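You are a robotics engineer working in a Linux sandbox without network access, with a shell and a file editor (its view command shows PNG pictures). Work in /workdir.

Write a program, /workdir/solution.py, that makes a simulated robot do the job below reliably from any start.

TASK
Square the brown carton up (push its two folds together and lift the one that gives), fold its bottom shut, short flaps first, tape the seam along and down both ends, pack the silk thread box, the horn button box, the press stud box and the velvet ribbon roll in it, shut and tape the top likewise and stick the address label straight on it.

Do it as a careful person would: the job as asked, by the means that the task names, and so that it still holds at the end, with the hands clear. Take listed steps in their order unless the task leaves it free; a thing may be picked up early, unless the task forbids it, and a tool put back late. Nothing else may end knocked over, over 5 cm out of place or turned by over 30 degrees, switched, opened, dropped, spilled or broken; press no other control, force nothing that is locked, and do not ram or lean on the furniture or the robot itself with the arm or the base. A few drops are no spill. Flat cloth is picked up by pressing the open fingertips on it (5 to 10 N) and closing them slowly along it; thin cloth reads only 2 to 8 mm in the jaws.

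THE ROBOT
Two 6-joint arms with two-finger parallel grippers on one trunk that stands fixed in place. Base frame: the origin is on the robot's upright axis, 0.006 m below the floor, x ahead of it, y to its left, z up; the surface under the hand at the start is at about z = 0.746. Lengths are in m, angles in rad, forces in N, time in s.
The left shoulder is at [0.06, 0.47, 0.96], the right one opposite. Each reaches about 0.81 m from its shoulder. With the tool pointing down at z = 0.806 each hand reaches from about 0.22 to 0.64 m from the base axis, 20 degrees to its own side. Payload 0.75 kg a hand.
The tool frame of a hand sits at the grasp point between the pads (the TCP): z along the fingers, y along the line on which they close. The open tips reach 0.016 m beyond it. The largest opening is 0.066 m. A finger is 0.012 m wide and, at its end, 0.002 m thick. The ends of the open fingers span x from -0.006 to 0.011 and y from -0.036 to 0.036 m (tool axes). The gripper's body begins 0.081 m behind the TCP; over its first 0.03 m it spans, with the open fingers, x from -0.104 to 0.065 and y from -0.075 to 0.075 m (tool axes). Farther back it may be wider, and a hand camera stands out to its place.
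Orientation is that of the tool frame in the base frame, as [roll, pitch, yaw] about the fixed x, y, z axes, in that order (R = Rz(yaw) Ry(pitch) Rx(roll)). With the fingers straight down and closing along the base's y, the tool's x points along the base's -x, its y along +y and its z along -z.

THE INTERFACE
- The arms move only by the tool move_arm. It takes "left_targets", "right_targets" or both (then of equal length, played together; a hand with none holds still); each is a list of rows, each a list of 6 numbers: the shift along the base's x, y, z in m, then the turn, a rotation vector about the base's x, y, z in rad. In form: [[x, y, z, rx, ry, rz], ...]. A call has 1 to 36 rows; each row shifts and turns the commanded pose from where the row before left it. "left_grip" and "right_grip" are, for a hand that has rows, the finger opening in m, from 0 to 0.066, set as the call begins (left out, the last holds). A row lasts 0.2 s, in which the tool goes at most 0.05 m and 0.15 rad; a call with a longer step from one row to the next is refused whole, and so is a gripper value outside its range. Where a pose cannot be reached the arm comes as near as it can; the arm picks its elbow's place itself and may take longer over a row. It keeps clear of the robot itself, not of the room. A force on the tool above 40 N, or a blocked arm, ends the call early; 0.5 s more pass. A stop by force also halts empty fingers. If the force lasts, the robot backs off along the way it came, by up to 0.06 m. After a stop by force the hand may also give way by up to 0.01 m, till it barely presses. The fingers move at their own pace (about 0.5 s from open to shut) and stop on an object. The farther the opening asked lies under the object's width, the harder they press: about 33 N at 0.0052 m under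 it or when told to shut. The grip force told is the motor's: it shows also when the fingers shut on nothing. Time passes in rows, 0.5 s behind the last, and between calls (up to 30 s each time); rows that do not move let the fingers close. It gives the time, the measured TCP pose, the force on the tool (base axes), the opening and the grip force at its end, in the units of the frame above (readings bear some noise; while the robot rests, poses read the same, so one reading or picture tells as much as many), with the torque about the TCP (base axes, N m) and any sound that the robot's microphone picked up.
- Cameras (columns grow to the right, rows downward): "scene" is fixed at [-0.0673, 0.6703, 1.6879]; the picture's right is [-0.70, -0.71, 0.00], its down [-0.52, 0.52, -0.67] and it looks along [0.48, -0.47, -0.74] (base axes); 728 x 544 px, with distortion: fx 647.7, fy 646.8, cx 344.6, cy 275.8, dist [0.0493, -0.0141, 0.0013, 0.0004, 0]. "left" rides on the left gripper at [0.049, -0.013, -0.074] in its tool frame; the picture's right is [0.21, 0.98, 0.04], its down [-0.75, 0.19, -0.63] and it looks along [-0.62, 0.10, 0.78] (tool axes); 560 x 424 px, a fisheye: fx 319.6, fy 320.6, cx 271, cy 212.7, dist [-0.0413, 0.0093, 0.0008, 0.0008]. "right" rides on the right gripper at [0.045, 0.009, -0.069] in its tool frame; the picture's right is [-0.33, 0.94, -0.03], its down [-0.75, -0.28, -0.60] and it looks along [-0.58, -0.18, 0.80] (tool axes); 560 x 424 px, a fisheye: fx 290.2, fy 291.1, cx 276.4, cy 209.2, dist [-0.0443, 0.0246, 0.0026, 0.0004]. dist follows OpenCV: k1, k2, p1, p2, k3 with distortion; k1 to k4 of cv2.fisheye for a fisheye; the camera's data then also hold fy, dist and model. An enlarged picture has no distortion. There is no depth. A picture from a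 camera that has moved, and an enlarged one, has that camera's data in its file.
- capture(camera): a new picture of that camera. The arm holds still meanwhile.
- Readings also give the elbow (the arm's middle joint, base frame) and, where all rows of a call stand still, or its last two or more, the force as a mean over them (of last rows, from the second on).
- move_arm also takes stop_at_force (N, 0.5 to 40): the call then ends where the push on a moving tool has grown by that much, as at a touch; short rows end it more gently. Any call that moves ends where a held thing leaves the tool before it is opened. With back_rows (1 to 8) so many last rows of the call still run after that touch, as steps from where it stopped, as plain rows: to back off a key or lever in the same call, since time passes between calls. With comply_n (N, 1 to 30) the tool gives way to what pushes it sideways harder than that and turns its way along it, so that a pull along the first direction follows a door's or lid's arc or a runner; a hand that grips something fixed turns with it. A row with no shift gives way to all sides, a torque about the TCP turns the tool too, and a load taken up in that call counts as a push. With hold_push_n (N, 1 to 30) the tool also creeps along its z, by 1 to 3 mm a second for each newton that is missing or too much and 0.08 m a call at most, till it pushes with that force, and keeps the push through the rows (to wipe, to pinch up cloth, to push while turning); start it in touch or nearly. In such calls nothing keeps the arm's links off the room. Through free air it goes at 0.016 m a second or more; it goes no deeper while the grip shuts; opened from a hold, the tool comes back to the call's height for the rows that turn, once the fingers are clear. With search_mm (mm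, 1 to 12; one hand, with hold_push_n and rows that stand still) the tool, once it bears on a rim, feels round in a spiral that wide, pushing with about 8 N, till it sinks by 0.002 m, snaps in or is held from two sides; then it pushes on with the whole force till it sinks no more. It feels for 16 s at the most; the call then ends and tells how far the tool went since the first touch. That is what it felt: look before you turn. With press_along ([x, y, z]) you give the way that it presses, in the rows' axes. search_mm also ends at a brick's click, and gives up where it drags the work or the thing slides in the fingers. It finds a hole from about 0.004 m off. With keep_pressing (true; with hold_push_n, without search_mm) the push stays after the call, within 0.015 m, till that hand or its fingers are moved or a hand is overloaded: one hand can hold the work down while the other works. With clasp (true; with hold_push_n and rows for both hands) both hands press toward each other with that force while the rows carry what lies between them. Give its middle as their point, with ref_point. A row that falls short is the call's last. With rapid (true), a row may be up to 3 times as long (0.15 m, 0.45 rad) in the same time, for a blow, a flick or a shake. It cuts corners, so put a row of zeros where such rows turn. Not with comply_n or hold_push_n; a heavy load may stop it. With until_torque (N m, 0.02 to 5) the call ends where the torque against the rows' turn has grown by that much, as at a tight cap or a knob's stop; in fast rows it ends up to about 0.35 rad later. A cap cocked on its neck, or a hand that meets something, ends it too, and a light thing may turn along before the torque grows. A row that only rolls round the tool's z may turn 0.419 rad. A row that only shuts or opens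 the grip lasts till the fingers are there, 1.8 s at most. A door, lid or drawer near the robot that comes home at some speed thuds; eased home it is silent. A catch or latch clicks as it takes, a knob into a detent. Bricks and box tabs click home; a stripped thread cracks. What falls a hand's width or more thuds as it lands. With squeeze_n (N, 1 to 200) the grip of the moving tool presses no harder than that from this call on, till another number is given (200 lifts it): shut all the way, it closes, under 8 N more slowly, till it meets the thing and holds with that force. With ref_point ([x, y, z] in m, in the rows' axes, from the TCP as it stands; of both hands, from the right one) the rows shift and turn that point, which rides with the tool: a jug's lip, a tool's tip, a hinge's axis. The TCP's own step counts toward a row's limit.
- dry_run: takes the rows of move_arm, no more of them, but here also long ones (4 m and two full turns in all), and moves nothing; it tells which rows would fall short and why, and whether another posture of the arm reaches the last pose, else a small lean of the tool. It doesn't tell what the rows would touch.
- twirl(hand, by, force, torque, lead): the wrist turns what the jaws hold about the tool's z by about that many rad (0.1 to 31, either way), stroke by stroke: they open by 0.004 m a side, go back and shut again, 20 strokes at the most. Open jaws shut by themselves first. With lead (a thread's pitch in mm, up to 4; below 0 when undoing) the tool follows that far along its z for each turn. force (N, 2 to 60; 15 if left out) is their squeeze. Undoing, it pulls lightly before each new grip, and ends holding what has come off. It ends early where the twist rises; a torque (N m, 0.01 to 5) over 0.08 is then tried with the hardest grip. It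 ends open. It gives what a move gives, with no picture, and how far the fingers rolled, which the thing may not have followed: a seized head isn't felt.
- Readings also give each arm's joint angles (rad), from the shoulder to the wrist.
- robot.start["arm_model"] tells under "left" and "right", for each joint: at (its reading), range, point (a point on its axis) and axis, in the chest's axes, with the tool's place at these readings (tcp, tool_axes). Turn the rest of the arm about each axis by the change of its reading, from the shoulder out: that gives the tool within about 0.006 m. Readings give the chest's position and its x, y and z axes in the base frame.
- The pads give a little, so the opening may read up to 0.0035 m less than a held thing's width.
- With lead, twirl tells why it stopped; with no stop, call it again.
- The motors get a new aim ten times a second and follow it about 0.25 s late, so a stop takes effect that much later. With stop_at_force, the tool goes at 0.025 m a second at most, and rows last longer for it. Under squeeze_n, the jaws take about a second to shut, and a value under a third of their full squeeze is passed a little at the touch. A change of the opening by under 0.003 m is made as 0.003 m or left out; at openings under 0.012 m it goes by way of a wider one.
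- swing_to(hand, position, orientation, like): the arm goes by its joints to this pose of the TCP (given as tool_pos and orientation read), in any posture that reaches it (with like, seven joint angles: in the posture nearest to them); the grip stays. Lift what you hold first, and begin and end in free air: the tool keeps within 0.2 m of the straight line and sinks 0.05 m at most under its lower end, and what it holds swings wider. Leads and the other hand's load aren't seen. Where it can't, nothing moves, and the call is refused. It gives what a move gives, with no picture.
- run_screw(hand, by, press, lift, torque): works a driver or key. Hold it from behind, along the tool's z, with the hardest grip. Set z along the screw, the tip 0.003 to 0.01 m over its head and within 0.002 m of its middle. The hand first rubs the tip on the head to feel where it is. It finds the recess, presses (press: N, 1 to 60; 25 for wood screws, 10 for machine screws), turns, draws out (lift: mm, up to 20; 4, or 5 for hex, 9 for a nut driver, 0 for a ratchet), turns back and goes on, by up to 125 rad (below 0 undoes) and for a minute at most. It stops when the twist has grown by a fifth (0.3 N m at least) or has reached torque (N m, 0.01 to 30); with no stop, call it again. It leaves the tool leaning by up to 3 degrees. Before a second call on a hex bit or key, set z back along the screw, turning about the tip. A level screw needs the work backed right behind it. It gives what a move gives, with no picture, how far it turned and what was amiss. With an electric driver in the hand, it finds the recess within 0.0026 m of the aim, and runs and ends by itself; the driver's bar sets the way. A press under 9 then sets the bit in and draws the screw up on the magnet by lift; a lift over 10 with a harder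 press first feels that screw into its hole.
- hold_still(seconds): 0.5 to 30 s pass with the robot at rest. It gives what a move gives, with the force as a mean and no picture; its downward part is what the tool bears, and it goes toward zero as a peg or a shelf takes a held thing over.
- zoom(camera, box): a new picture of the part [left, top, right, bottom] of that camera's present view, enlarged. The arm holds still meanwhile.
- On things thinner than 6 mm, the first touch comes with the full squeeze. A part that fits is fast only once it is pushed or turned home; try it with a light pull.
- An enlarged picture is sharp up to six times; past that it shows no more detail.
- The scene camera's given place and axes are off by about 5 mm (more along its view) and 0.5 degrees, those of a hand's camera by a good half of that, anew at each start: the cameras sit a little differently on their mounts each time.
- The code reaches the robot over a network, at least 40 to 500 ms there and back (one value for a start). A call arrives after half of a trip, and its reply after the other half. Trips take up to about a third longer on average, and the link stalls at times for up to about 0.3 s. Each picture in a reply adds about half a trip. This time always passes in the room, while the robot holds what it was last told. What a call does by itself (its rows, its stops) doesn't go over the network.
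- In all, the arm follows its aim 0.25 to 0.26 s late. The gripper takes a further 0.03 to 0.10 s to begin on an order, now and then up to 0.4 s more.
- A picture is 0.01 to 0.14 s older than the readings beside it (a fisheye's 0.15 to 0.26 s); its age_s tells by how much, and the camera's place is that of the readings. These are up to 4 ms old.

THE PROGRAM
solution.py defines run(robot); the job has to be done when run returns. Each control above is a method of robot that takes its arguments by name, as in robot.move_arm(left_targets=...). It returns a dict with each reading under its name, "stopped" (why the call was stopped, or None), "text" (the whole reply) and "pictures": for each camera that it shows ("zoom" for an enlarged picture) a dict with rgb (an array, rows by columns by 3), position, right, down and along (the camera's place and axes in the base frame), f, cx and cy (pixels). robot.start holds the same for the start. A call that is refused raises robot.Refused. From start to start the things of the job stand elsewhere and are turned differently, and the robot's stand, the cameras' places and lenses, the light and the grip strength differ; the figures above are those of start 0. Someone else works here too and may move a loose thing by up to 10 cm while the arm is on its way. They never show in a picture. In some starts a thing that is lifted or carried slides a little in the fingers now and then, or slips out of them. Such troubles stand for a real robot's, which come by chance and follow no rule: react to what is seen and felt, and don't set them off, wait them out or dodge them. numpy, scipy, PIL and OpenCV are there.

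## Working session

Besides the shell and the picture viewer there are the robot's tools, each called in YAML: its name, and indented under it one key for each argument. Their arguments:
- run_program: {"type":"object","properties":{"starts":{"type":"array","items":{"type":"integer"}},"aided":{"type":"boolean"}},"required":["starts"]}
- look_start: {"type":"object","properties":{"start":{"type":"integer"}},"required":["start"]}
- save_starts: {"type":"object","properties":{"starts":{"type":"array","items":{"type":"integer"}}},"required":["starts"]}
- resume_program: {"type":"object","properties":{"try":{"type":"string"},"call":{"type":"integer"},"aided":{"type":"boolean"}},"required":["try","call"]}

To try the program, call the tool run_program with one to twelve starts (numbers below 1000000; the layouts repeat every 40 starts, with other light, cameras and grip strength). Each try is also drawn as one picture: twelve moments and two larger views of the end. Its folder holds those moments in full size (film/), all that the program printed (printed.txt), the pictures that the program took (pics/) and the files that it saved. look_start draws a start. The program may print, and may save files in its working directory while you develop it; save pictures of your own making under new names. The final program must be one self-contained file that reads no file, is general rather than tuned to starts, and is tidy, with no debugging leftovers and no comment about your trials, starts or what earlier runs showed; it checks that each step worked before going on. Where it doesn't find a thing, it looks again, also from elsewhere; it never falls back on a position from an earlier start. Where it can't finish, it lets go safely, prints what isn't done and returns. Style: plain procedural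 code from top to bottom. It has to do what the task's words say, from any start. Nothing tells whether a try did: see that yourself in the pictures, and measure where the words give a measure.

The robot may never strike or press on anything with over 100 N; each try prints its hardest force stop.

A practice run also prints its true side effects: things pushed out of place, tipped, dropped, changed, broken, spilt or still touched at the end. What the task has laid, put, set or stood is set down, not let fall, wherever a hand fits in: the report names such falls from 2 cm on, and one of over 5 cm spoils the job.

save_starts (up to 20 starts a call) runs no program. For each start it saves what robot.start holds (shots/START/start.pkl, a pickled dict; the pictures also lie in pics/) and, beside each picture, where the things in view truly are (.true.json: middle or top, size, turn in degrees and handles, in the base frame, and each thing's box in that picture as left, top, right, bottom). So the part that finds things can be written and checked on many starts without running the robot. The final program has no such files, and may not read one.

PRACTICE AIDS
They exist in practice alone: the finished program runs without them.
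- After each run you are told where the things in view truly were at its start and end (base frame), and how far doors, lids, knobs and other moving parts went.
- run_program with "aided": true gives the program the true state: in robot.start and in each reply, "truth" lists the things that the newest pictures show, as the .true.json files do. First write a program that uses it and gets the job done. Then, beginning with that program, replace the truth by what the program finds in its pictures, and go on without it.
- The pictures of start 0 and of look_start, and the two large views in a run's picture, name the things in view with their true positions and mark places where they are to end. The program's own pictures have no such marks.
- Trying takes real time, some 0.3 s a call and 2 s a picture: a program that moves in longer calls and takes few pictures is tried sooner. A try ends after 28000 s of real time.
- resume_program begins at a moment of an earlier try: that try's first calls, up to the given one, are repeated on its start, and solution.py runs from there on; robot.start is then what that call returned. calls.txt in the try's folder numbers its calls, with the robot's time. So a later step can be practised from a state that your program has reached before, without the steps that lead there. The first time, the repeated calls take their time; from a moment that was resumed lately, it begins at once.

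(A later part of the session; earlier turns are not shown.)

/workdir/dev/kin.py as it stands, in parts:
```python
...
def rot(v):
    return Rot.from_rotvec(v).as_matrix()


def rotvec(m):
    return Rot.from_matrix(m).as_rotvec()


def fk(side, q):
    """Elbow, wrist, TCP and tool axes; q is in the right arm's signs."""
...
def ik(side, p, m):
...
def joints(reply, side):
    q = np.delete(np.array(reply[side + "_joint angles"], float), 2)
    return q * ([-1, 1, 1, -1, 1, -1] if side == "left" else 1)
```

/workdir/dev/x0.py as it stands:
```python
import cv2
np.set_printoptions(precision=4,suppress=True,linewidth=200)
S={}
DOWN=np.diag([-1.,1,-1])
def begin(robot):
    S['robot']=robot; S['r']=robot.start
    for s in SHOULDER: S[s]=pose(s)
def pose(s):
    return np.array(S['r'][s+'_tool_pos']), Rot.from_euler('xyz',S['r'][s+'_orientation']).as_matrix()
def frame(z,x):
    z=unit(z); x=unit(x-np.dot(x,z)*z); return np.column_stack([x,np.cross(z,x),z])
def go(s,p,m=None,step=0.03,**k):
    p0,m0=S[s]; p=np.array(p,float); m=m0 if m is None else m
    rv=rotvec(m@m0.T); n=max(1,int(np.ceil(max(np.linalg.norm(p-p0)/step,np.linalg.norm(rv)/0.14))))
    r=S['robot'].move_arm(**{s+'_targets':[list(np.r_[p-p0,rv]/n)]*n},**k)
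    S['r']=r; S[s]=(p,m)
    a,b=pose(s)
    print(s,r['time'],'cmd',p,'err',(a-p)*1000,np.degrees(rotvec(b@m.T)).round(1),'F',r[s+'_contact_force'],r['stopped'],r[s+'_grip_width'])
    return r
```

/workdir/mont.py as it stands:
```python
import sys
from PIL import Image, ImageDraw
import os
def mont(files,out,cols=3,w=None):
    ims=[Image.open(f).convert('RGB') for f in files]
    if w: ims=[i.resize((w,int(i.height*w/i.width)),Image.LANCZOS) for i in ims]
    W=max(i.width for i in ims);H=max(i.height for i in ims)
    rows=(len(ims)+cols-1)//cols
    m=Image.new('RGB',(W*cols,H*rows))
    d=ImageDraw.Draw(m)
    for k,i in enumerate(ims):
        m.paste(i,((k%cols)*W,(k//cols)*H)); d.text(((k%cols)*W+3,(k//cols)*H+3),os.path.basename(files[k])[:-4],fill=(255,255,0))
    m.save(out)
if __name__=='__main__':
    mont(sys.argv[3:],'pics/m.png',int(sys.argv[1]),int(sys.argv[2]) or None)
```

run_program:
  starts: [14]
  aided: true

```text
start 14: the program ran to its end; ended at 67 s after 44 calls; force stops 0; side effects: none; picture: runs/003_start14/film.png
truly, at the start (base frame, m): silk thread box middle [0.341, -0.077, 0.765], turned 92.0 degrees; brown carton inside top [0.447, -0.253, 0.827], turned -95.0 degrees; horn button box middle [0.379, 0.084, 0.764], turned 149.0 degrees; press stud box middle [0.493, 0.05, 0.762], turned 102.0 degrees; velvet ribbon roll middle [0.467, -0.043, 0.763], turned 80.0 degrees; address label middle [0.587, -0.04, 0.823], turned -95.0 degrees; brown carton back bottom flap middle [0.389, -0.398, 0.759], turned to 0.0 degrees (shut 90.0, open 0.0); brown carton back wall middle [0.477, -0.406, 0.759], turned to 178.0 degrees (shut 90.0, open 0.0); black project board middle [0.479, -0.331, 0.742],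 turned -95.0 degrees; brown carton front bottom flap middle [0.403, -0.248, 0.75], turned to 0.0 degrees (shut 90.0, open 0.0); brown carton back top flap middle [0.566, -0.414, 0.759], turned to 0.0 degrees (shut 90.0, open 0.0); brown carton left bottom flap middle [0.409, -0.219, 0.756], turned to 0.0 degrees (shut 90.0, open 0.0); brown carton left wall middle [0.494, -0.227, 0.756], turned to 2.0 degrees (shut 90.0, open 0.0); brown carton front top flap middle [0.58, -0.265, 0.75], turned to 0.0 degrees (shut 90.0, open 0.0); red tape gun middle [0.458, -0.651, 0.777], turned 5.0 degrees; brown carton left top flap middle [0.579, -0.235, 0.756], turned to 0.0 degrees (shut 90.0, open 0.0)
truly, at the end (base frame, m): silk thread box middle [0.341, -0.077, 0.765], turned 92.0 degrees; brown carton inside top [0.447, -0.253, 0.827], turned -95.0 degrees; horn button box middle [0.379, 0.084, 0.764], turned 149.0 degrees; press stud box middle [0.493, 0.05, 0.762], turned 102.0 degrees; velvet ribbon roll middle [0.467, -0.043, 0.763], turned 80.0 degrees; address label middle [0.587, -0.04, 0.823], turned -95.0 degrees; brown carton back wall middle [0.477, -0.406, 0.759], turned to 178.0 degrees (shut 90.0, open 0.0); brown carton back bottom flap middle [0.389, -0.398, 0.759], turned to 0.0 degrees (shut 90.0, open 0.0); brown carton back top flap middle [0.566, -0.414, 0.759], turned to 0.0 degrees (shut 90.0, open 0.0); black project board middle [0.479, -0.331, 0.742], turned -95.0 degrees; red tape gun middle [0.458, -0.651, 0.777], turned 5.0 degrees; brown carton front bottom flap middle [0.403, -0.248, 0.75], turned to 0.0 degrees (shut 90.0, open 0.0); brown carton left wall middle [0.494, -0.227, 0.756], turned to 2.0 degrees (shut 90.0, open 0.0);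 brown carton front top flap middle [0.58, -0.265, 0.75], turned to 0.0 degrees (shut 90.0, open 0.0); brown carton left bottom flap middle [0.409, -0.219, 0.756], turned to 0.0 degrees (shut 90.0, open 0.0); brown carton left top flap middle [0.579, -0.235, 0.756], turned to 0.0 degrees (shut 90.0, open 0.0)
truly, parts that move: brown carton back bottom flap turns from 90 (shut) to 0 (open) degrees: 0 at the start, 0 to 0 on the way, 0 at the end; brown carton back wall turns from 90 (shut) to 0 (open) degrees: 178 at the start, 178 to 178 on the way, 178 at the end; brown carton front bottom flap turns from 90 (shut) to 0 (open) degrees: 0 at the start, 0 to 0 on the way, 0 at the end; brown carton back top flap turns from 90 (shut) to 0 (open) degrees: 0 at the start, 0 to 0 on the way, 0 at the end; brown carton left bottom flap turns from 90 (shut) to 0 (open) degrees: 0 at the start, 0 to 0 on the way, 0 at the end; brown carton left wall turns from 90 (shut) to 0 (open) degrees: 2 at the start, 2 to 2 on the way, 2 at the end; brown carton front top flap turns from 90 (shut) to 0 (open) degrees: 0 at the start, 0 to 0 on the way, 0 at the end; brown carton left top flap turns from 90 (shut) to 0 (open) degrees: 0 at the start, 0 to 0 on the way, 0 at the end
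0.   0.8] [ 0.1 -0.5 -0. ] F [-6.6, -0.8, -3.5] None 0.066
right 16.8 cmd [ 0.4052 -0.4     1.0629] err [-2.   0.1  0.4] [ 0.1 -0.3 -0. ] F [-5.8, -1.0, -4.0] None 0.066
right 18.1 cmd [ 0.4052 -0.4     1.0649] err [-1.7  0.3  0.9] [ 0.1 -0.4 -0. ] F [-6.5, -0.8, -4.3] None 0.066
right 19.2 cmd [ 0.4052 -0.4     1.0629] err [-1.6  0.3  2.8] [ 0.1 -0.3 -0. ] F [-3.6, -0.6, -1.1] None 0.066
right 20.4 cmd [ 0.4052 -0.4     1.0609] err [-0.6  0.6  4.9] [ 0.2 -0.6 -0. ] F [1.8, 0.8, 3.5] None 0.066
right 21.6 cmd [ 0.4052 -0.4     1.0589] err [-0.6  0.2  5.4] [ 0.2 -0.6 -0. ] F [0.3, 0.8, 4.5] None 0.066
right 22.9 cmd [ 0.4052 -0.4     1.0569] err [-0.7  0.1  4.5] [ 0.2 -0.6 -0. ] F [1.4, 0.1, 2.9] None 0.066
right 24.0 cmd [ 0.4052 -0.4     1.0549] err [-0.6  0.1  3.9] [ 0.2 -0.6 -0. ] F [1.5, 1.4, 3.8] None 0.066
right 25.3 cmd [ 0.4052 -0.402   1.0549] err [-0.4  0.6  3.8] [ 0.2 -0.6 -0. ] F [0.7, 0.4, 2.5] None 0.066
right 26.5 cmd [ 0.4052 -0.404   1.0549] err [-0.2  1.3  3.5] [ 0.2 -0.6 -0. ] F [1.6, 0.8, 2.1] None 0.066
right 27.7 cmd [ 0.4052 -0.406   1.0549] err [0.1 1.1 3.1] [ 0.1 -0.5 -0. ] F [0.8, 0.4, 2.4] None 0.066
right 29.0 cmd [ 0.4052 -0.408   1.0549] err [0.3 1.4 3. ] [ 0.1 -0.5 -0.1] F [0.8, 0.4, 3.6] None 0.066
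right 30.1 cmd [ 0.4052 -0.41    1.0549] err [0.1 1.3 1.2] [ 0.1 -0.3 -0.1] F [2.0, 1.5, 3.8] None 0.066
right 32.8 cmd [ 0.3  -0.2   1.05] err [-0.8 -1.6  0.5] [-0.1 -0.5 -0.1] F [-4.7, -4.3, -3.2] None 0.066
right 39.5 cmd [ 0.45 -0.64  0.92] err [-4.9  3.2  2.5] [ 0.6 -0.1 -0. ] F [-6.4, 2.0, -0.9] None 0.066
right 42.1 cmd [ 0.56 -0.62  0.87] err [-6.7 -0.1  0.1] [ 0.5 -0.1 -0. ] F [-9.3, 3.4, -1.1] None 0.066
right 46.4 cmd [ 0.56 -0.52  0.83] err [-4.2 -0.9 -3.7] [-0.8  0.9  0.3] F [2.3, -0.3, 0.6] None 0.066
right 49.2 cmd [ 0.46 -0.45  0.83] err [-3.9 -2.2 -7.8] [-0.9  2.  -0.1] F [7.9, -0.4, -3.2] None 0.066
right 51.8 cmd [ 0.46 -0.45  0.93] err [ -4.9  -1.7 -12.2] [-1.1  2.2 -0.2] F [0.9, 0.2, -4.4] None 0.066
right 55.1 cmd [ 0.46 -0.65  0.93] err [-3.3  1.8  1.5] [ 0.3 -0.1 -0.2] F [-7.9, 3.4, -1.5] None 0.066
right 58.5 cmd [ 0.5  -0.76  0.9 ] err [-2.9  2.  -0.5] [ 1.6  1.1 -0.3] F [-9.3, 6.3, -1.2] None 0.066
right 60.1 cmd [ 0.5  -0.78  0.83] err [-1.5  1.6  3.8] [ 1.5  0.9 -0.2] F [1.2, -0.8, 1.8] None 0.066
right 62.9 cmd [ 0.5  -0.76  0.95] err [ -4.3  -1.  -22.4] [ 2.9  3.  -0.1] F [0.3, -1.2, -4.0] None 0.066
right 66.3 cmd [ 0.45 -0.45  0.95] err [-1.9 -4.1 -6.6] [0.3 1.  0.1] F [6.9, -0.4, -0.5] None 0.066
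```

```bash
cd /workdir; head -14 runs/003_start14/printed.txt; python3 mont.py 3 700 $(ls runs/003_start14/pics/*.png | grep -v 000_)
```

```text
left 2.4 cmd [0.3  0.45 1.05] err [ 1.5  2.8 -5.1] [ 0.6  1.  -0. ] F [1.3, 0.9, -4.8] None 0.066
right 3.6 cmd [ 0.3952 -0.4     1.0549] err [0. 0. 0.] [0. 0. 0.] F [1.2, 1.5, 0.8] None 0.066
right 4.8 cmd [ 0.3952 -0.4     1.0549] err [0. 0. 0.] [0. 0. 0.] F [1.7, 0.4, 1.4] None 0.066
right 6.0 cmd [ 0.3952 -0.4     1.0549] err [0. 0. 0.] [0. 0. 0.] F [2.0, 0.6, 2.1] None 0.066
right 7.3 cmd [ 0.3972 -0.4     1.0549] err [-2.  0.  0.] [0. 0. 0.] F [-3.8, 0.1, -2.8] None 0.066
right 8.5 cmd [ 0.3992 -0.4     1.0549] err [-3.2  0.3  1.2] [ 0.1 -0.2 -0. ] F [-6.4, -0.2, -1.9] None 0.066
right 9.7 cmd [ 0.4012 -0.4     1.0549] err [-3.3  0.5  0.9] [ 0.1 -0.2 -0.1] F [-6.6, -1.2, -3.9] None 0.066
right 10.9 cmd [ 0.4032 -0.4     1.0549] err [-2.8  0.3  0.8] [ 0.1 -0.2 -0.1] F [-6.3, -0.5, -3.4] None 0.066
right 12.0 cmd [ 0.4052 -0.4     1.0549] err [-3.   0.   1.3] [ 0.1 -0.3 -0. ] F [-5.9, -1.0, -3.4] None 0.066
right 13.2 cmd [ 0.4052 -0.4     1.0569] err [-2.2  0.2  0.5] [ 0.1 -0.4 -0. ] F [-7.0, -1.4, -4.4] None 0.066
right 14.4 cmd [ 0.4052 -0.4     1.0589] err [-1.6  0.4  1.1] [ 0.1 -0.5 -0. ] F [-7.0, -0.5, -3.7] None 0.066
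right 15.6 cmd [ 0.4052 -0.4     1.0609] err [-1.4  0.   0.8] [ 0.1 -0.5 -0. ] F [-6.6, -0.8, -3.5] None 0.066
right 16.8 cmd [ 0.4052 -0.4     1.0629] err [-2.   0.1  0.4] [ 0.1 -0.3 -0. ] F [-5.8, -1.0, -4.0] None 0.066
right 18.1 cmd [ 0.4052 -0.4     1.0649] err [-1.7  0.3  0.9] [ 0.1 -0.4 -0. ] F [-6.5, -0.8, -4.3] None 0.066
```

View /workdir/pics/m.png

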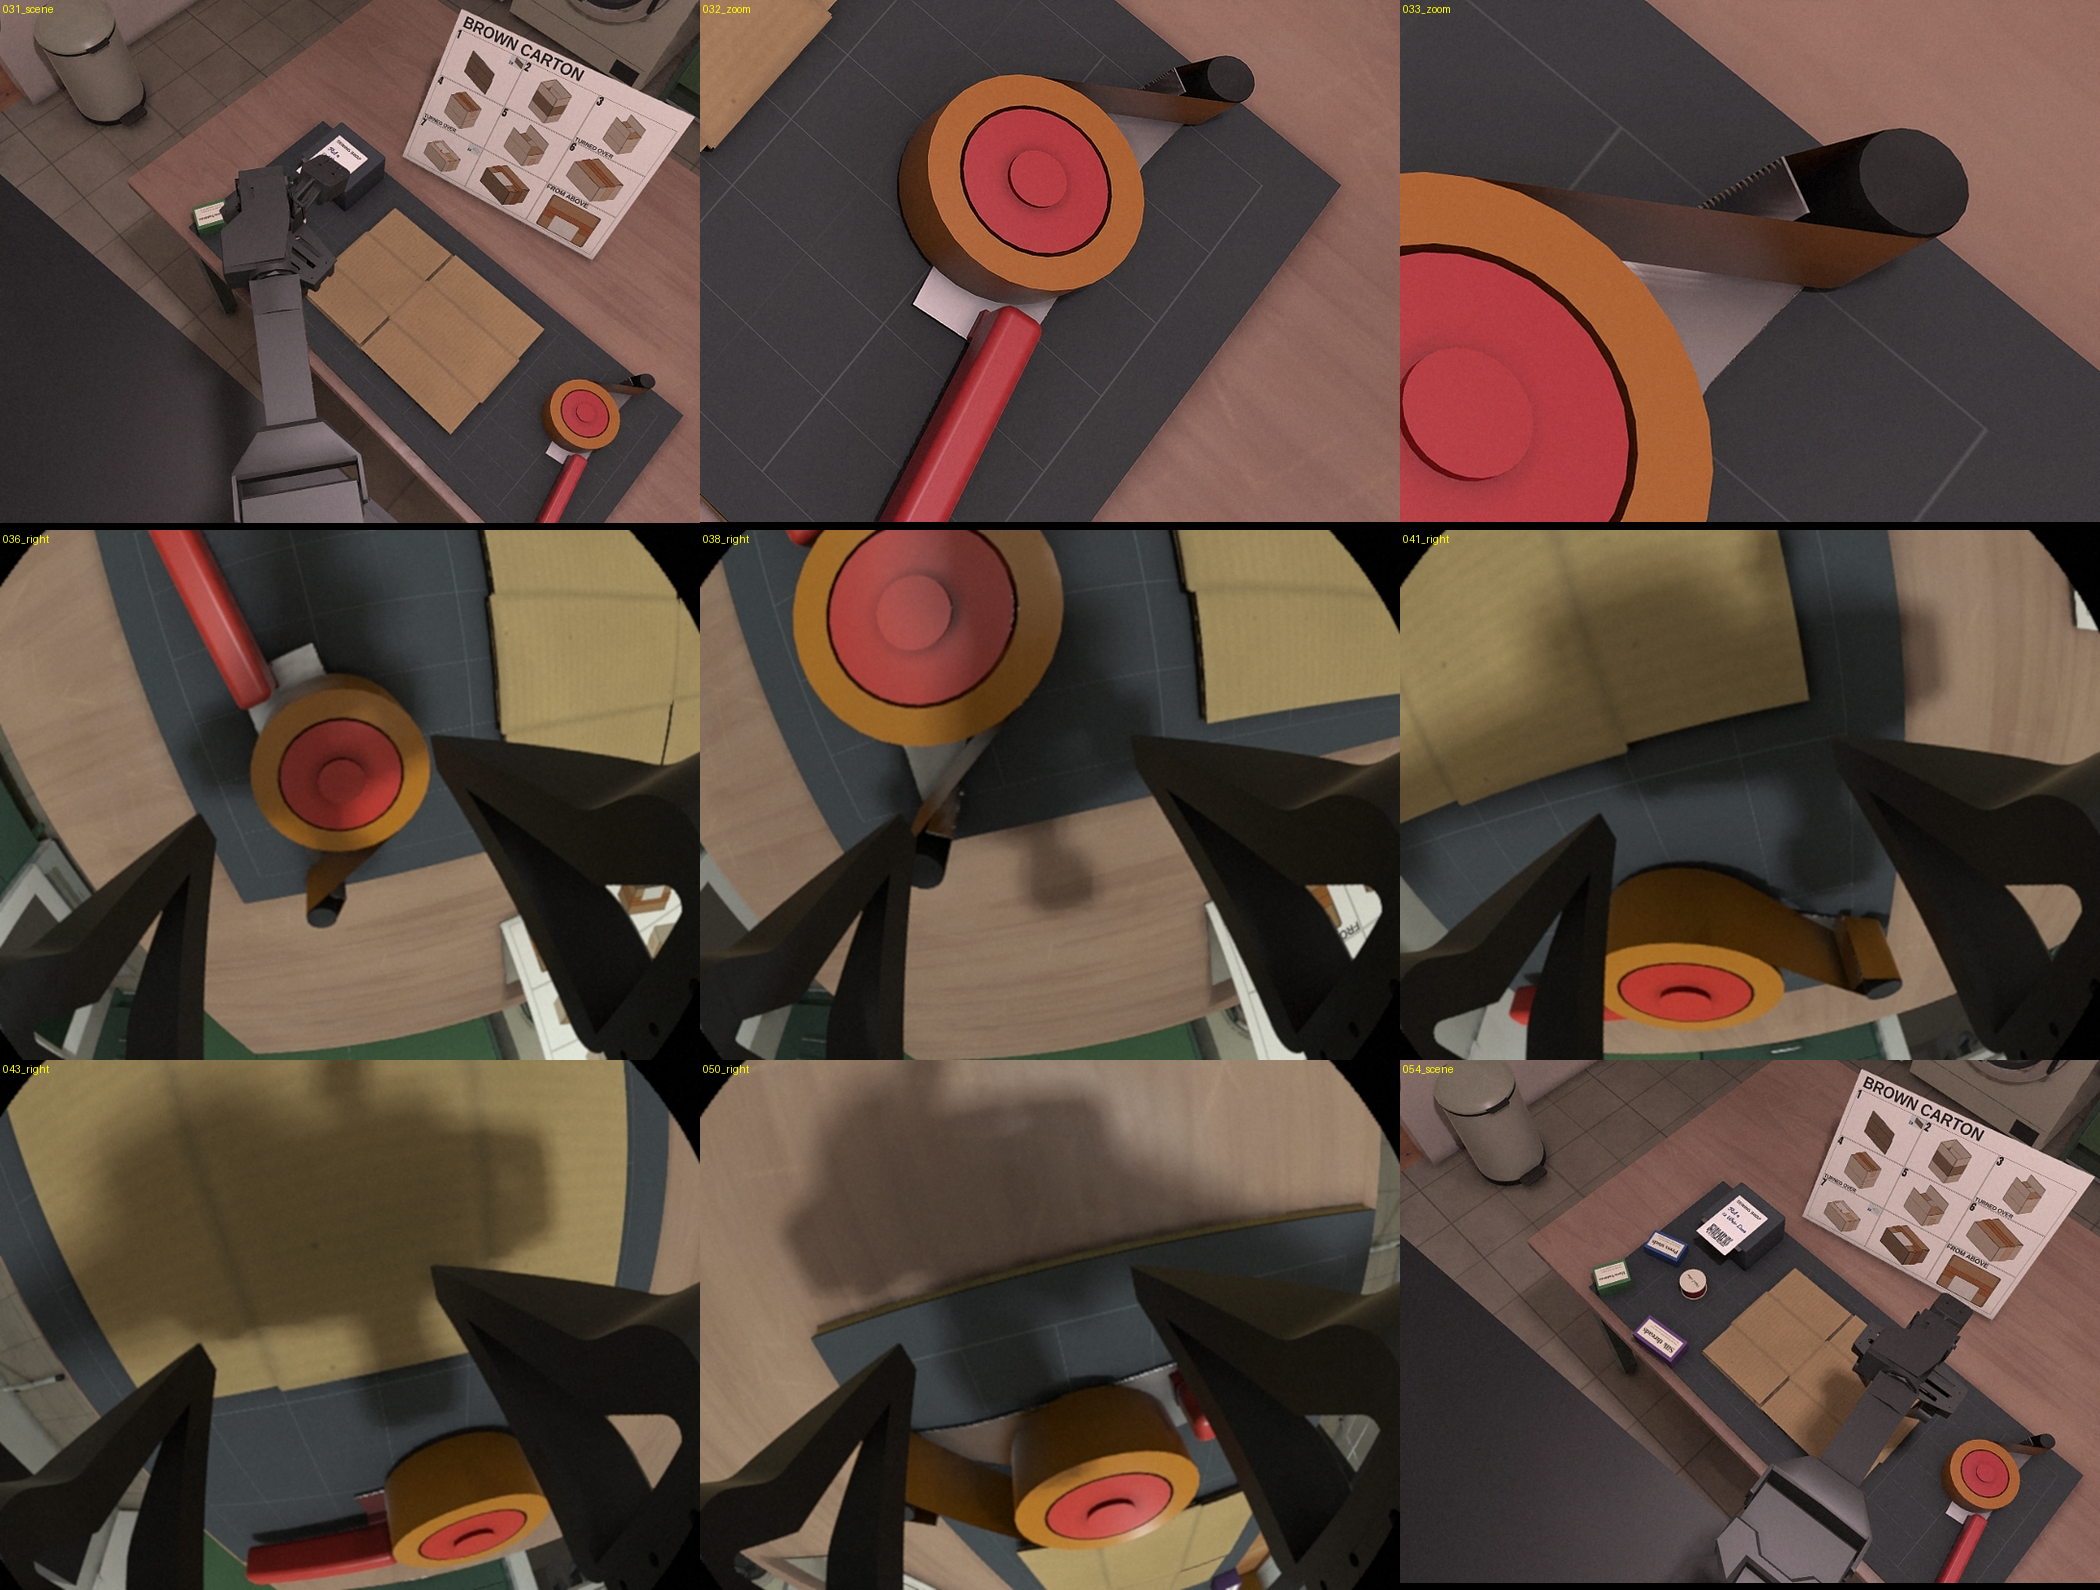

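```bash
cd /workdir; cat > dev/cam.py <<'E'


def project(cam, pts):
    d = np.asarray(pts, float) - cam["position"]
    x, y, z = d @ cam["right"], d @ cam["down"], d @ cam["along"]
    k = cam.get("dist")
    if cam.get("model") == "fisheye":
        r = np.hypot(x, y) + 1e-12
        t = np.minimum(np.arctan2(r, z), 1.6)
        s = t * (1 + k[0] * t ** 2 + k[1] * t ** 4 + k[2] * t ** 6 + k[3] * t ** 8) / r
        x, y = x * s, y * s
    else:
        z = np.maximum(z, 1e-3)
        x, y = x / z, y / z
        if k is not None:
            r = np.minimum(x * x + y * y, 1.2)
            s = 1 + k[0] * r + k[1] * r ** 2 + k[4] * r ** 3
            x, y = (x * s + 2 * k[2] * x * y + k[3] * (r + 2 * x * x),
                    y * s + k[2] * (r + 2 * y * y) + 2 * k[3] * x * y)
    return np.stack([cam["cx"] + cam["f"] * x, cam["cy"] + cam.get("fy", cam["f"]) * y], -1)
E
cat > tools.py <<'E'
import json,cv2,numpy as np,sys,glob,pickle,os
np.set_printoptions(precision=4,suppress=True,linewidth=220)
exec(open('/workdir/dev/kin.py').read()); exec(open('/workdir/dev/cam.py').read())
def load(f):
    c=json.load(open(f[:-4]+'.json')); c={k:(np.array(v) if isinstance(v,list) else v) for k,v in c.items()}
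    c['rgb']=cv2.imread(f)[:,:,::-1].copy(); return c
def ortho(c,o,ex,ey,xr,yr,res):
    xs=np.arange(xr[0],xr[1],res); ys=np.arange(yr[1],yr[0],-res)
    P=np.array(o)+xs[None,:,None]*np.array(ex)+ys[:,None,None]*np.array(ey)
    uv=project(c,P).astype(np.float32)
    return cv2.remap(c['rgb'],uv[...,0],uv[...,1],cv2.INTER_CUBIC)
def grid(im,xr,yr,res,st=0.02):
    im=im.copy()
    for x in np.arange(np.ceil(xr[0]/st)*st,xr[1],st):
        u=int(round((x-xr[0])/res)); cv2.putText(im,f'{x*1000:.0f}',(u-10,12),0,0.35,(255,255,0),1)
        for y in np.arange(np.ceil(yr[0]/st)*st,yr[1],st):
            v=int(round((yr[1]-y)/res)); cv2.drawMarker(im,(u,v),(0,255,255),cv2.MARKER_CROSS,5); cv2.putText(im,f'{y*1000:.0f}',(2,v+3),0,0.35,(255,255,0),1)
    return im
def save(im,f='/workdir/pics/m.png'): cv2.imwrite(f,np.ascontiguousarray(im[:,:,::-1]))
def gam(im,g=0.6): return (255*(im/255.)**g).astype(np.uint8)
E
python3 - <<'E'
from tools import *
c=load('runs/003_start14/pics/032_zoom.png')
a=np.radians(5); ex=[np.cos(a),np.sin(a),0]; ey=[-np.sin(a),np.cos(a),0]
xr=(-0.18,0.18);yr=(-0.08,0.08);res=0.00025
save(np.vstack([grid(gam(ortho(c,[0.458,-0.651,z],ex,ey,xr,yr,res)),xr,yr,res) for z in (0.802,0.75)]))
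E
cat > dev/t.py <<'E'
import pickle
def run(robot):
    begin(robot)
    rng=np.random.default_rng(0); log=[]
    for s,sg in (('right',-1),('left',1)):
      for i in range(25):
        p=np.array([rng.uniform(0.3,0.5),sg*rng.uniform(0.15,0.55),rng.uniform(0.93,1.1)])
        m=rot(rng.uniform(-0.6,0.6,3))@rot(-Y*0.5)@DOWN
        for k in range(2):
            r=go(s,p,m); r.pop('text'); log.append((s,p,m,r))
    pickle.dump(log,open('log.pkl','wb'))
E
cat dev/kin.py dev/x0.py dev/t.py | sed 's/^    print(s,r/    0 and print(s,r/' > solution.py
```

```text
(no output)
```

View /workdir/pics/m.png

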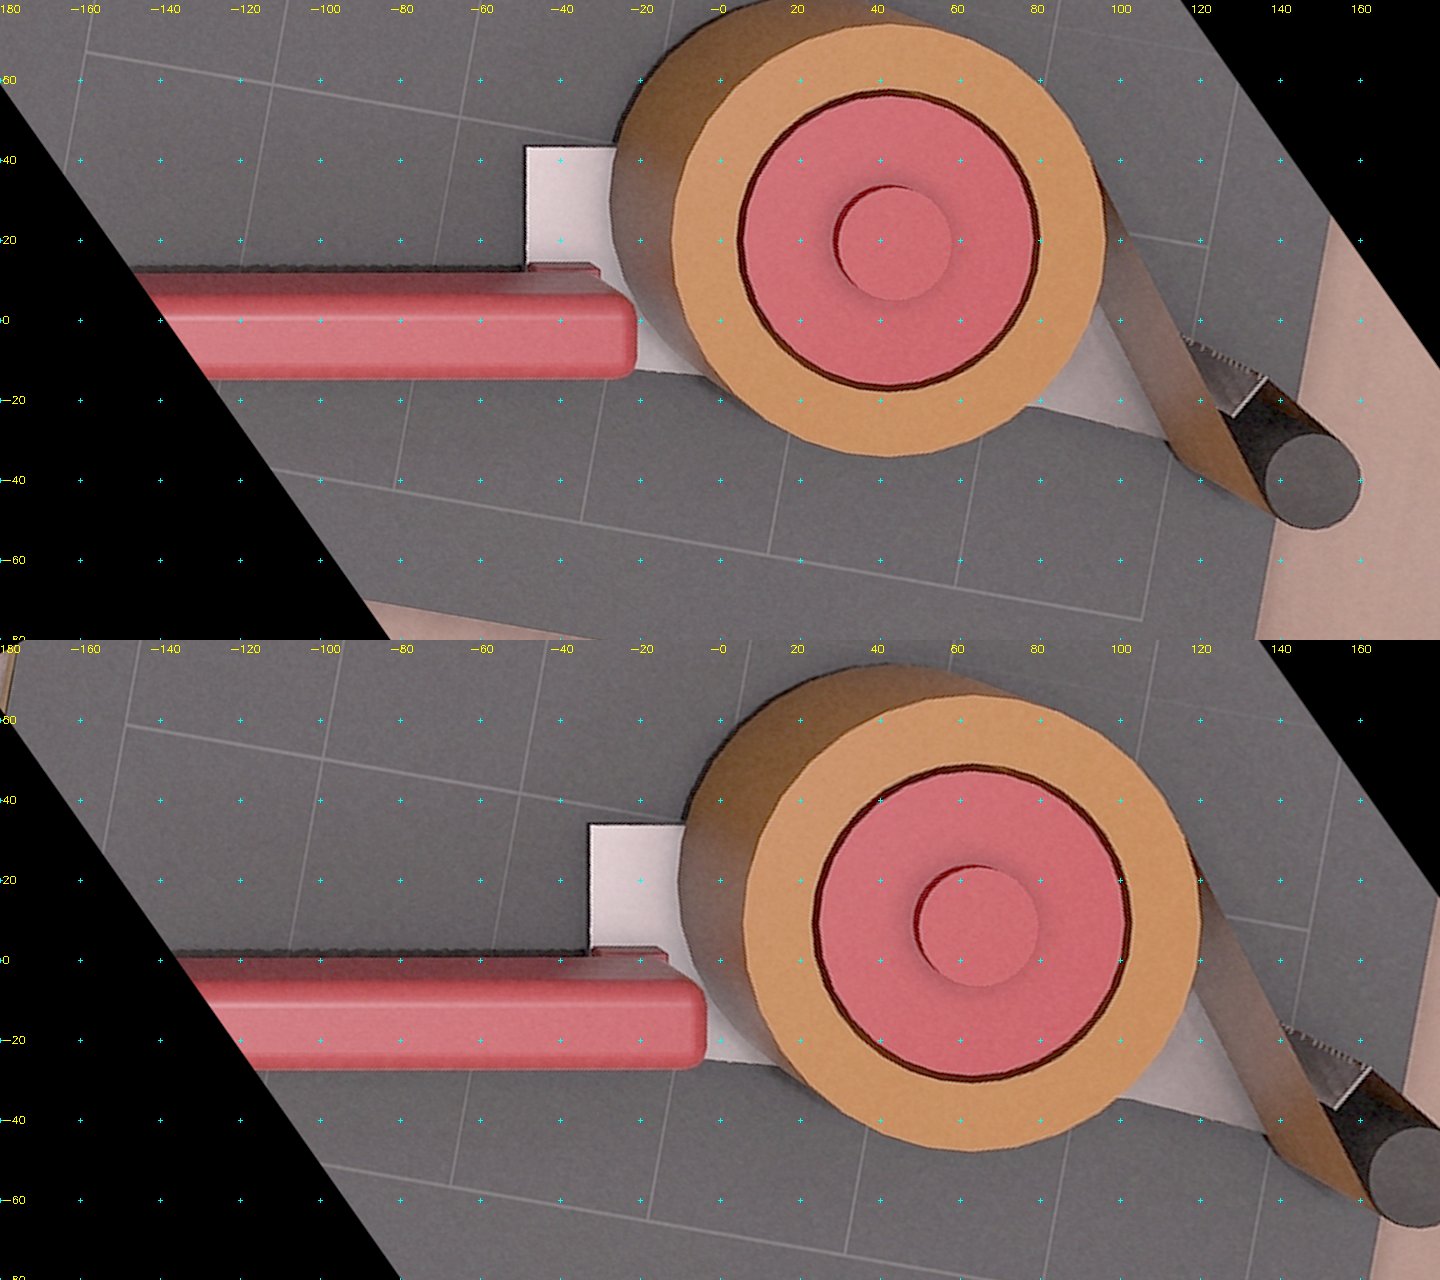

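run_program:
  starts: [4]
  aided: true

```text
start 4: the program ran to its end; ended at 144 s after 100 calls; force stops 0; side effects: none; picture: runs/004_start4/film.png
truly, at the start (base frame, m): brown carton middle [0.495, -0.209, 0.759], turned -95.0 degrees; silk thread box middle [0.375, -0.003, 0.772], turned -9.0 degrees; brown carton inside top [0.45, -0.205, 0.836], turned -95.0 degrees; horn button box middle [0.398, 0.114, 0.771], turned -73.0 degrees; press stud box middle [0.547, 0.12, 0.769], turned 72.0 degrees; velvet ribbon roll middle [0.492, -0.016, 0.771], turned -97.0 degrees; address label middle [0.589, 0.009, 0.832], turned -95.0 degrees; brown carton left bottom flap middle [0.413, -0.172, 0.765], turned to 0.0 degrees (shut 90.0, open 0.0); brown carton front bottom flap middle [0.406, -0.201, 0.759], turned to 0.0 degrees (shut 90.0, open 0.0); label feeder middle [0.614, 0.007, 0.795], turned -95.0 degrees; brown carton back bottom flap middle [0.393, -0.351, 0.768], turned to 0.0 degrees (shut 90.0, open 0.0); brown carton left wall middle [0.497, -0.179, 0.765], turned to 2.0 degrees (shut 90.0, open 0.0); black project board middle [0.483, -0.283, 0.751], turned -95.0 degrees; brown carton right bottom flap middle [0.395, -0.381, 0.762], turned to -0.0 degrees (shut 90.0, open 0.0); brown carton back wall middle [0.482, -0.358, 0.768], turned to 178.0 degrees (shut 90.0, open 0.0); brown carton right wall middle [0.479, -0.388, 0.762], turned to 2.0 degrees (shut 90.0, open 0.0)
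truly, at the end (base frame, m): brown carton middle [0.495, -0.209, 0.759], turned -95.0 degrees; silk thread box middle [0.375, -0.003, 0.772], turned -9.0 degrees; brown carton inside top [0.45, -0.205, 0.836], turned -95.0 degrees; horn button box middle [0.398, 0.114, 0.771], turned -73.0 degrees; press stud box middle [0.547, 0.12, 0.769], turned 72.0 degrees; velvet ribbon roll middle [0.492, -0.016, 0.771], turned -97.0 degrees; address label middle [0.589, 0.009, 0.832], turned -95.0 degrees; red tape gun middle [0.465, -0.604, 0.786], turned 5.0 degrees; brown carton right bottom flap middle [0.395, -0.381, 0.762], turned to -0.0 degrees (shut 90.0, open 0.0); brown carton back bottom flap middle [0.393, -0.351, 0.768], turned to 0.0 degrees (shut 90.0, open 0.0); brown carton right wall middle [0.479, -0.388, 0.762], turned to 2.0 degrees (shut 90.0, open 0.0); brown carton back wall middle [0.482, -0.358, 0.768], turned to 178.0 degrees (shut 90.0, open 0.0); brown carton right top flap middle [0.564, -0.396, 0.762], turned to -0.0 degrees (shut 90.0, open 0.0); brown carton back top flap middle [0.57, -0.366, 0.768], turned to 0.0 degrees (shut 90.0, open 0.0); black project board middle [0.483, -0.283, 0.751], turned -95.0 degrees; brown carton front bottom flap middle [0.406, -0.201, 0.759], turned to 0.0 degrees (shut 90.0, open 0.0)
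truly, parts that move: brown carton left bottom flap turns from 90 (shut) to 0 (open) degrees: 0 at the start, 0 to 0 on the way, 0 at the end; brown carton front bottom flap turns from 90 (shut) to 0 (open) degrees: 0 at the start, 0 to 0 on the way, 0 at the end; brown carton back bottom flap turns from 90 (shut) to 0 (open) degrees: 0 at the start, 0 to 0 on the way, 0 at the end; brown carton left wall turns from 90 (shut) to 0 (open) degrees: 2 at the start, 2 to 2 on the way, 2 at the end; brown carton right bottom flap turns from 90 (shut) to 0 (open) degrees: -0 at the start, -0 to -0 on the way, -0 at the end; brown carton back wall turns from 90 (shut) to 0 (open) degrees: 178 at the start, 178 to 178 on the way, 178 at the end; brown carton right wall turns from 90 (shut) to 0 (open) degrees: 2 at the start, 2 to 2 on the way, 2 at the end; brown carton front top flap turns from 90 (shut) to 0 (open) degrees: 0 at the start, 0 to 0 on the way, 0 at the end
```

```bash
cd /workdir; ls runs
```

```text
002_start4
003_start14
004_start4
```

```bash
cd /workdir; cat >> tools.py <<'E'
def jac(side,q):
    J=np.zeros((6,6)); _,_,p,m=fk(side,q)
    for i in range(6):
        d=np.zeros(6); d[i]=1e-6; _,_,p2,m2=fk(side,q+d); J[:3,i]=(p2-p)/1e-6; J[3:,i]=rotvec(m2@m.T)/1e-6
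    return J
E
python3 - <<'E'
from tools import *
log=pickle.load(open('runs/004_start4/log.pkl','rb'))
np.set_printoptions(precision=2)
D=[];T=[]
for s,p,m,r in log:
    q=joints(r,s); sol=ik(s,p,m)
    if not sol: continue
    qc=min(sol,key=lambda a:np.abs(a-q).sum())
    tau=jac(s,q).T@np.r_[r[s+'_contact_force'],r[s+'_wrist_torque']]
    D.append(q-qc);T.append(tau)
    if len(D)<24: print(s,r['time'],q,np.degrees(q-qc),tau,((r[s+'_tool_pos']-p)*1000).round(0))
D=np.array(D);T=np.array(T)
for i in range(6):
    k=np.polyfit(D[:,i],T[:,i],1); print(i,k,np.std(T[:,i]-np.polyval(k,D[:,i])),np.degrees(np.percentile(D[:,i],[0,10,50,90,100])))
E
```

```text
right 1.8 [ 0.71  0.3   1.62 -0.43  1.32  0.22] [-0.6  -1.28  0.05  1.19  0.09 -0.95] [-0.2  -1.46 -1.18 -0.32  0.07  0.07] [-1. -1.  8.]
right 2.5 [ 0.71  0.3   1.62 -0.43  1.31  0.21] [-0.6  -1.28  0.22  1.02 -0.2  -1.01] [-0.12 -1.23 -0.91 -0.22  0.15  0.01] [-0. -2.  7.]
right 5.5 [-0.09 -0.09  1.85  0.33  1.22  0.53] [ 0.31  1.16 -0.67 -0.39 -0.12  0.22] [-0.63 -0.03 -2.42  0.02 -1.77 -0.03] [ 4.  1. -4.]
right 6.2 [-0.09 -0.09  1.85  0.33  1.22  0.54] [ 0.31  1.16 -0.67 -0.34 -0.12  0.51] [-0.47  0.51 -1.95 -0.05 -1.7  -0.08] [ 4.  0. -4.]
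right 12.2 [ 0.71 -0.03  2.13 -0.52  1.08  0.69] [-2.17 -1.51  2.17  1.89 -1.68 -1.64] [ 0.69  0.28 -2.02 -0.09 -1.35  0.  ] [ -4. -11.  -4.]
right 12.9 [ 0.71 -0.03  2.13 -0.52  1.07  0.7 ] [-2.17 -1.79  2.68  1.49 -2.2  -1.47] [ 0.83  0.1  -2.33 -0.19 -1.41  0.  ] [ -4. -12.  -5.]
right 15.1 [ 0.13 -0.15  1.76  0.62  1.23  0.  ] [-2.4  -1.12  1.84  1.88  0.68 -1.13] [ 1.07  0.45  2.38 -0.35  1.29 -0.03] [ -4. -11.  -1.]
right 15.8 [ 0.12 -0.14  1.75  0.63  1.23 -0.  ] [-2.51 -1.01  1.61  2.39  0.68 -1.25] [ 1.12  0.58  2.37 -0.28  1.25  0.  ] [ -3. -11.  -0.]
right 17.4 [ 0.42 -0.08  2.1  -0.09  0.59  0.81] [-1.95 -2.57  1.66  3.75 -1.17 -2.84] [-0.34 -0.95 -0.82 -0.07 -0.09  0.04] [-3. -8.  9.]
right 18.1 [ 0.42 -0.08  2.1  -0.1   0.59  0.81] [-1.89 -2.46  1.78  3.12 -1.34 -2.62] [-0.06 -1.38 -1.27  0.   -0.2   0.04] [-2. -9.  8.]
right 20.5 [-0.01 -0.32  1.89 -0.22  1.2   0.21] [-3.53  0.09  0.69  3.81 -0.81 -3.1 ] [-0.2   1.1   1.01  0.07 -0.01  0.02] [-2. -9. -7.]
right 21.3 [-0.01 -0.32  1.89 -0.22  1.2   0.21] [-3.64  0.09  0.58  3.58 -0.64 -3.22] [ 0.37  1.57  1.14  0.4  -0.25  0.03] [ -2. -10.  -7.]
right 23.7 [ 0.35 -0.28  2.38  1.23  0.21 -0.78] [ -3.45  -2.04   1.32  12.05   3.92 -12.5 ] [-0.48 -0.62 -0.5  -0.04 -0.15 -0.06] [ -3. -11.   7.]
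right 24.5 [ 0.35 -0.28  2.38  1.25  0.21 -0.8 ] [ -3.45  -1.98   1.43  13.65   3.81 -13.42] [-0.62 -1.09 -1.4   0.01 -0.33 -0.08] [ -3. -10.   6.]
right 27.2 [ 0.21 -0.3   1.92 -0.37  1.64  0.66] [-2.31 -1.96  0.81  1.33 -1.67 -1.15] [-0.24  0.05  1.82  0.45  0.9   0.05] [-2. -7.  2.]
right 28.0 [ 0.21 -0.3   1.92 -0.37  1.65  0.66] [-2.43 -1.85  0.69  1.22 -1.44 -1.27] [-0.45  0.29  1.95  0.31  0.69  0.04] [-3. -7.  2.]
right 30.5 [ 1.02 -0.12  2.1  -0.95  0.93  2.22] [-0.58 -3.05  2.95 -1.39 -1.17  2.54] [ 0.15 -1.04 -0.72 -0.16  0.24  0.03] [ -3. -13.   5.]
right 31.3 [ 1.02 -0.12  2.1  -0.96  0.93  2.23] [-0.46 -2.82  2.95 -1.85 -1.17  2.83] [ 0.09 -0.85 -0.75 -0.14  0.16  0.03] [ -2. -12.   5.]
right 33.0 [ 0.78 -0.13  2.31 -0.9   0.39  1.36] [-2.13 -1.97  2.12  1.68 -2.69 -1.39] [ 0.61  0.25 -1.23 -0.12 -0.59 -0.03] [ -1. -11.   0.]
right 33.8 [ 0.78 -0.13  2.31 -0.9   0.39  1.35] [-2.24 -1.97  2.12  2.02 -2.92 -1.68] [ 0.69 -0.28 -1.83 -0.18 -0.69 -0.03] [ -1. -11.   0.]
right 36.5 [-0.16 -0.47  2.32 -0.13  0.9  -0.7 ] [-4.65  0.87 -0.56  5.71  1.13 -5.96] [-0.31  0.97  0.9  -0.03 -0.1   0.05] [-4. -8. -5.]
right 37.3 [-0.16 -0.47  2.32 -0.13  0.9  -0.7 ] [-4.82  0.87 -0.67  5.71  1.19 -6.14] [ 0.02  1.07  1.06  0.1  -0.08  0.03] [-4. -9. -5.]
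right 38.5 [-0.38 -0.22  2.    0.3   1.18 -1.06] [-3.01  0.44 -0.65  1.94  2.72 -1.92] [ 0.32  0.52  2.67 -0.31  1.33 -0.02] [-6. -9.  2.]
0 [2.55 0.08] 0.7032867186231379 [-4.82 -3.26 -0.34  0.77  1.96]
1 [6.73 0.2 ] 0.715807522674444 [-3.77 -2.49 -0.6   1.42  2.39]
2 [28.6   0.28] 2.1200800666108592 [-2.28 -1.64 -0.29  2.13  3.83]
3 [ 0.41 -0.04] 0.3394724024479476 [-6.69 -1.41 -0.13  3.63 13.65]
4 [-5.76  0.22] 1.274934448684122 [-2.92 -1.7   0.67  2.63  5.41]
5 [ 0.05 -0.  ] 0.031414415401055426 [-13.42  -2.66   0.27   2.24   7.09]
```

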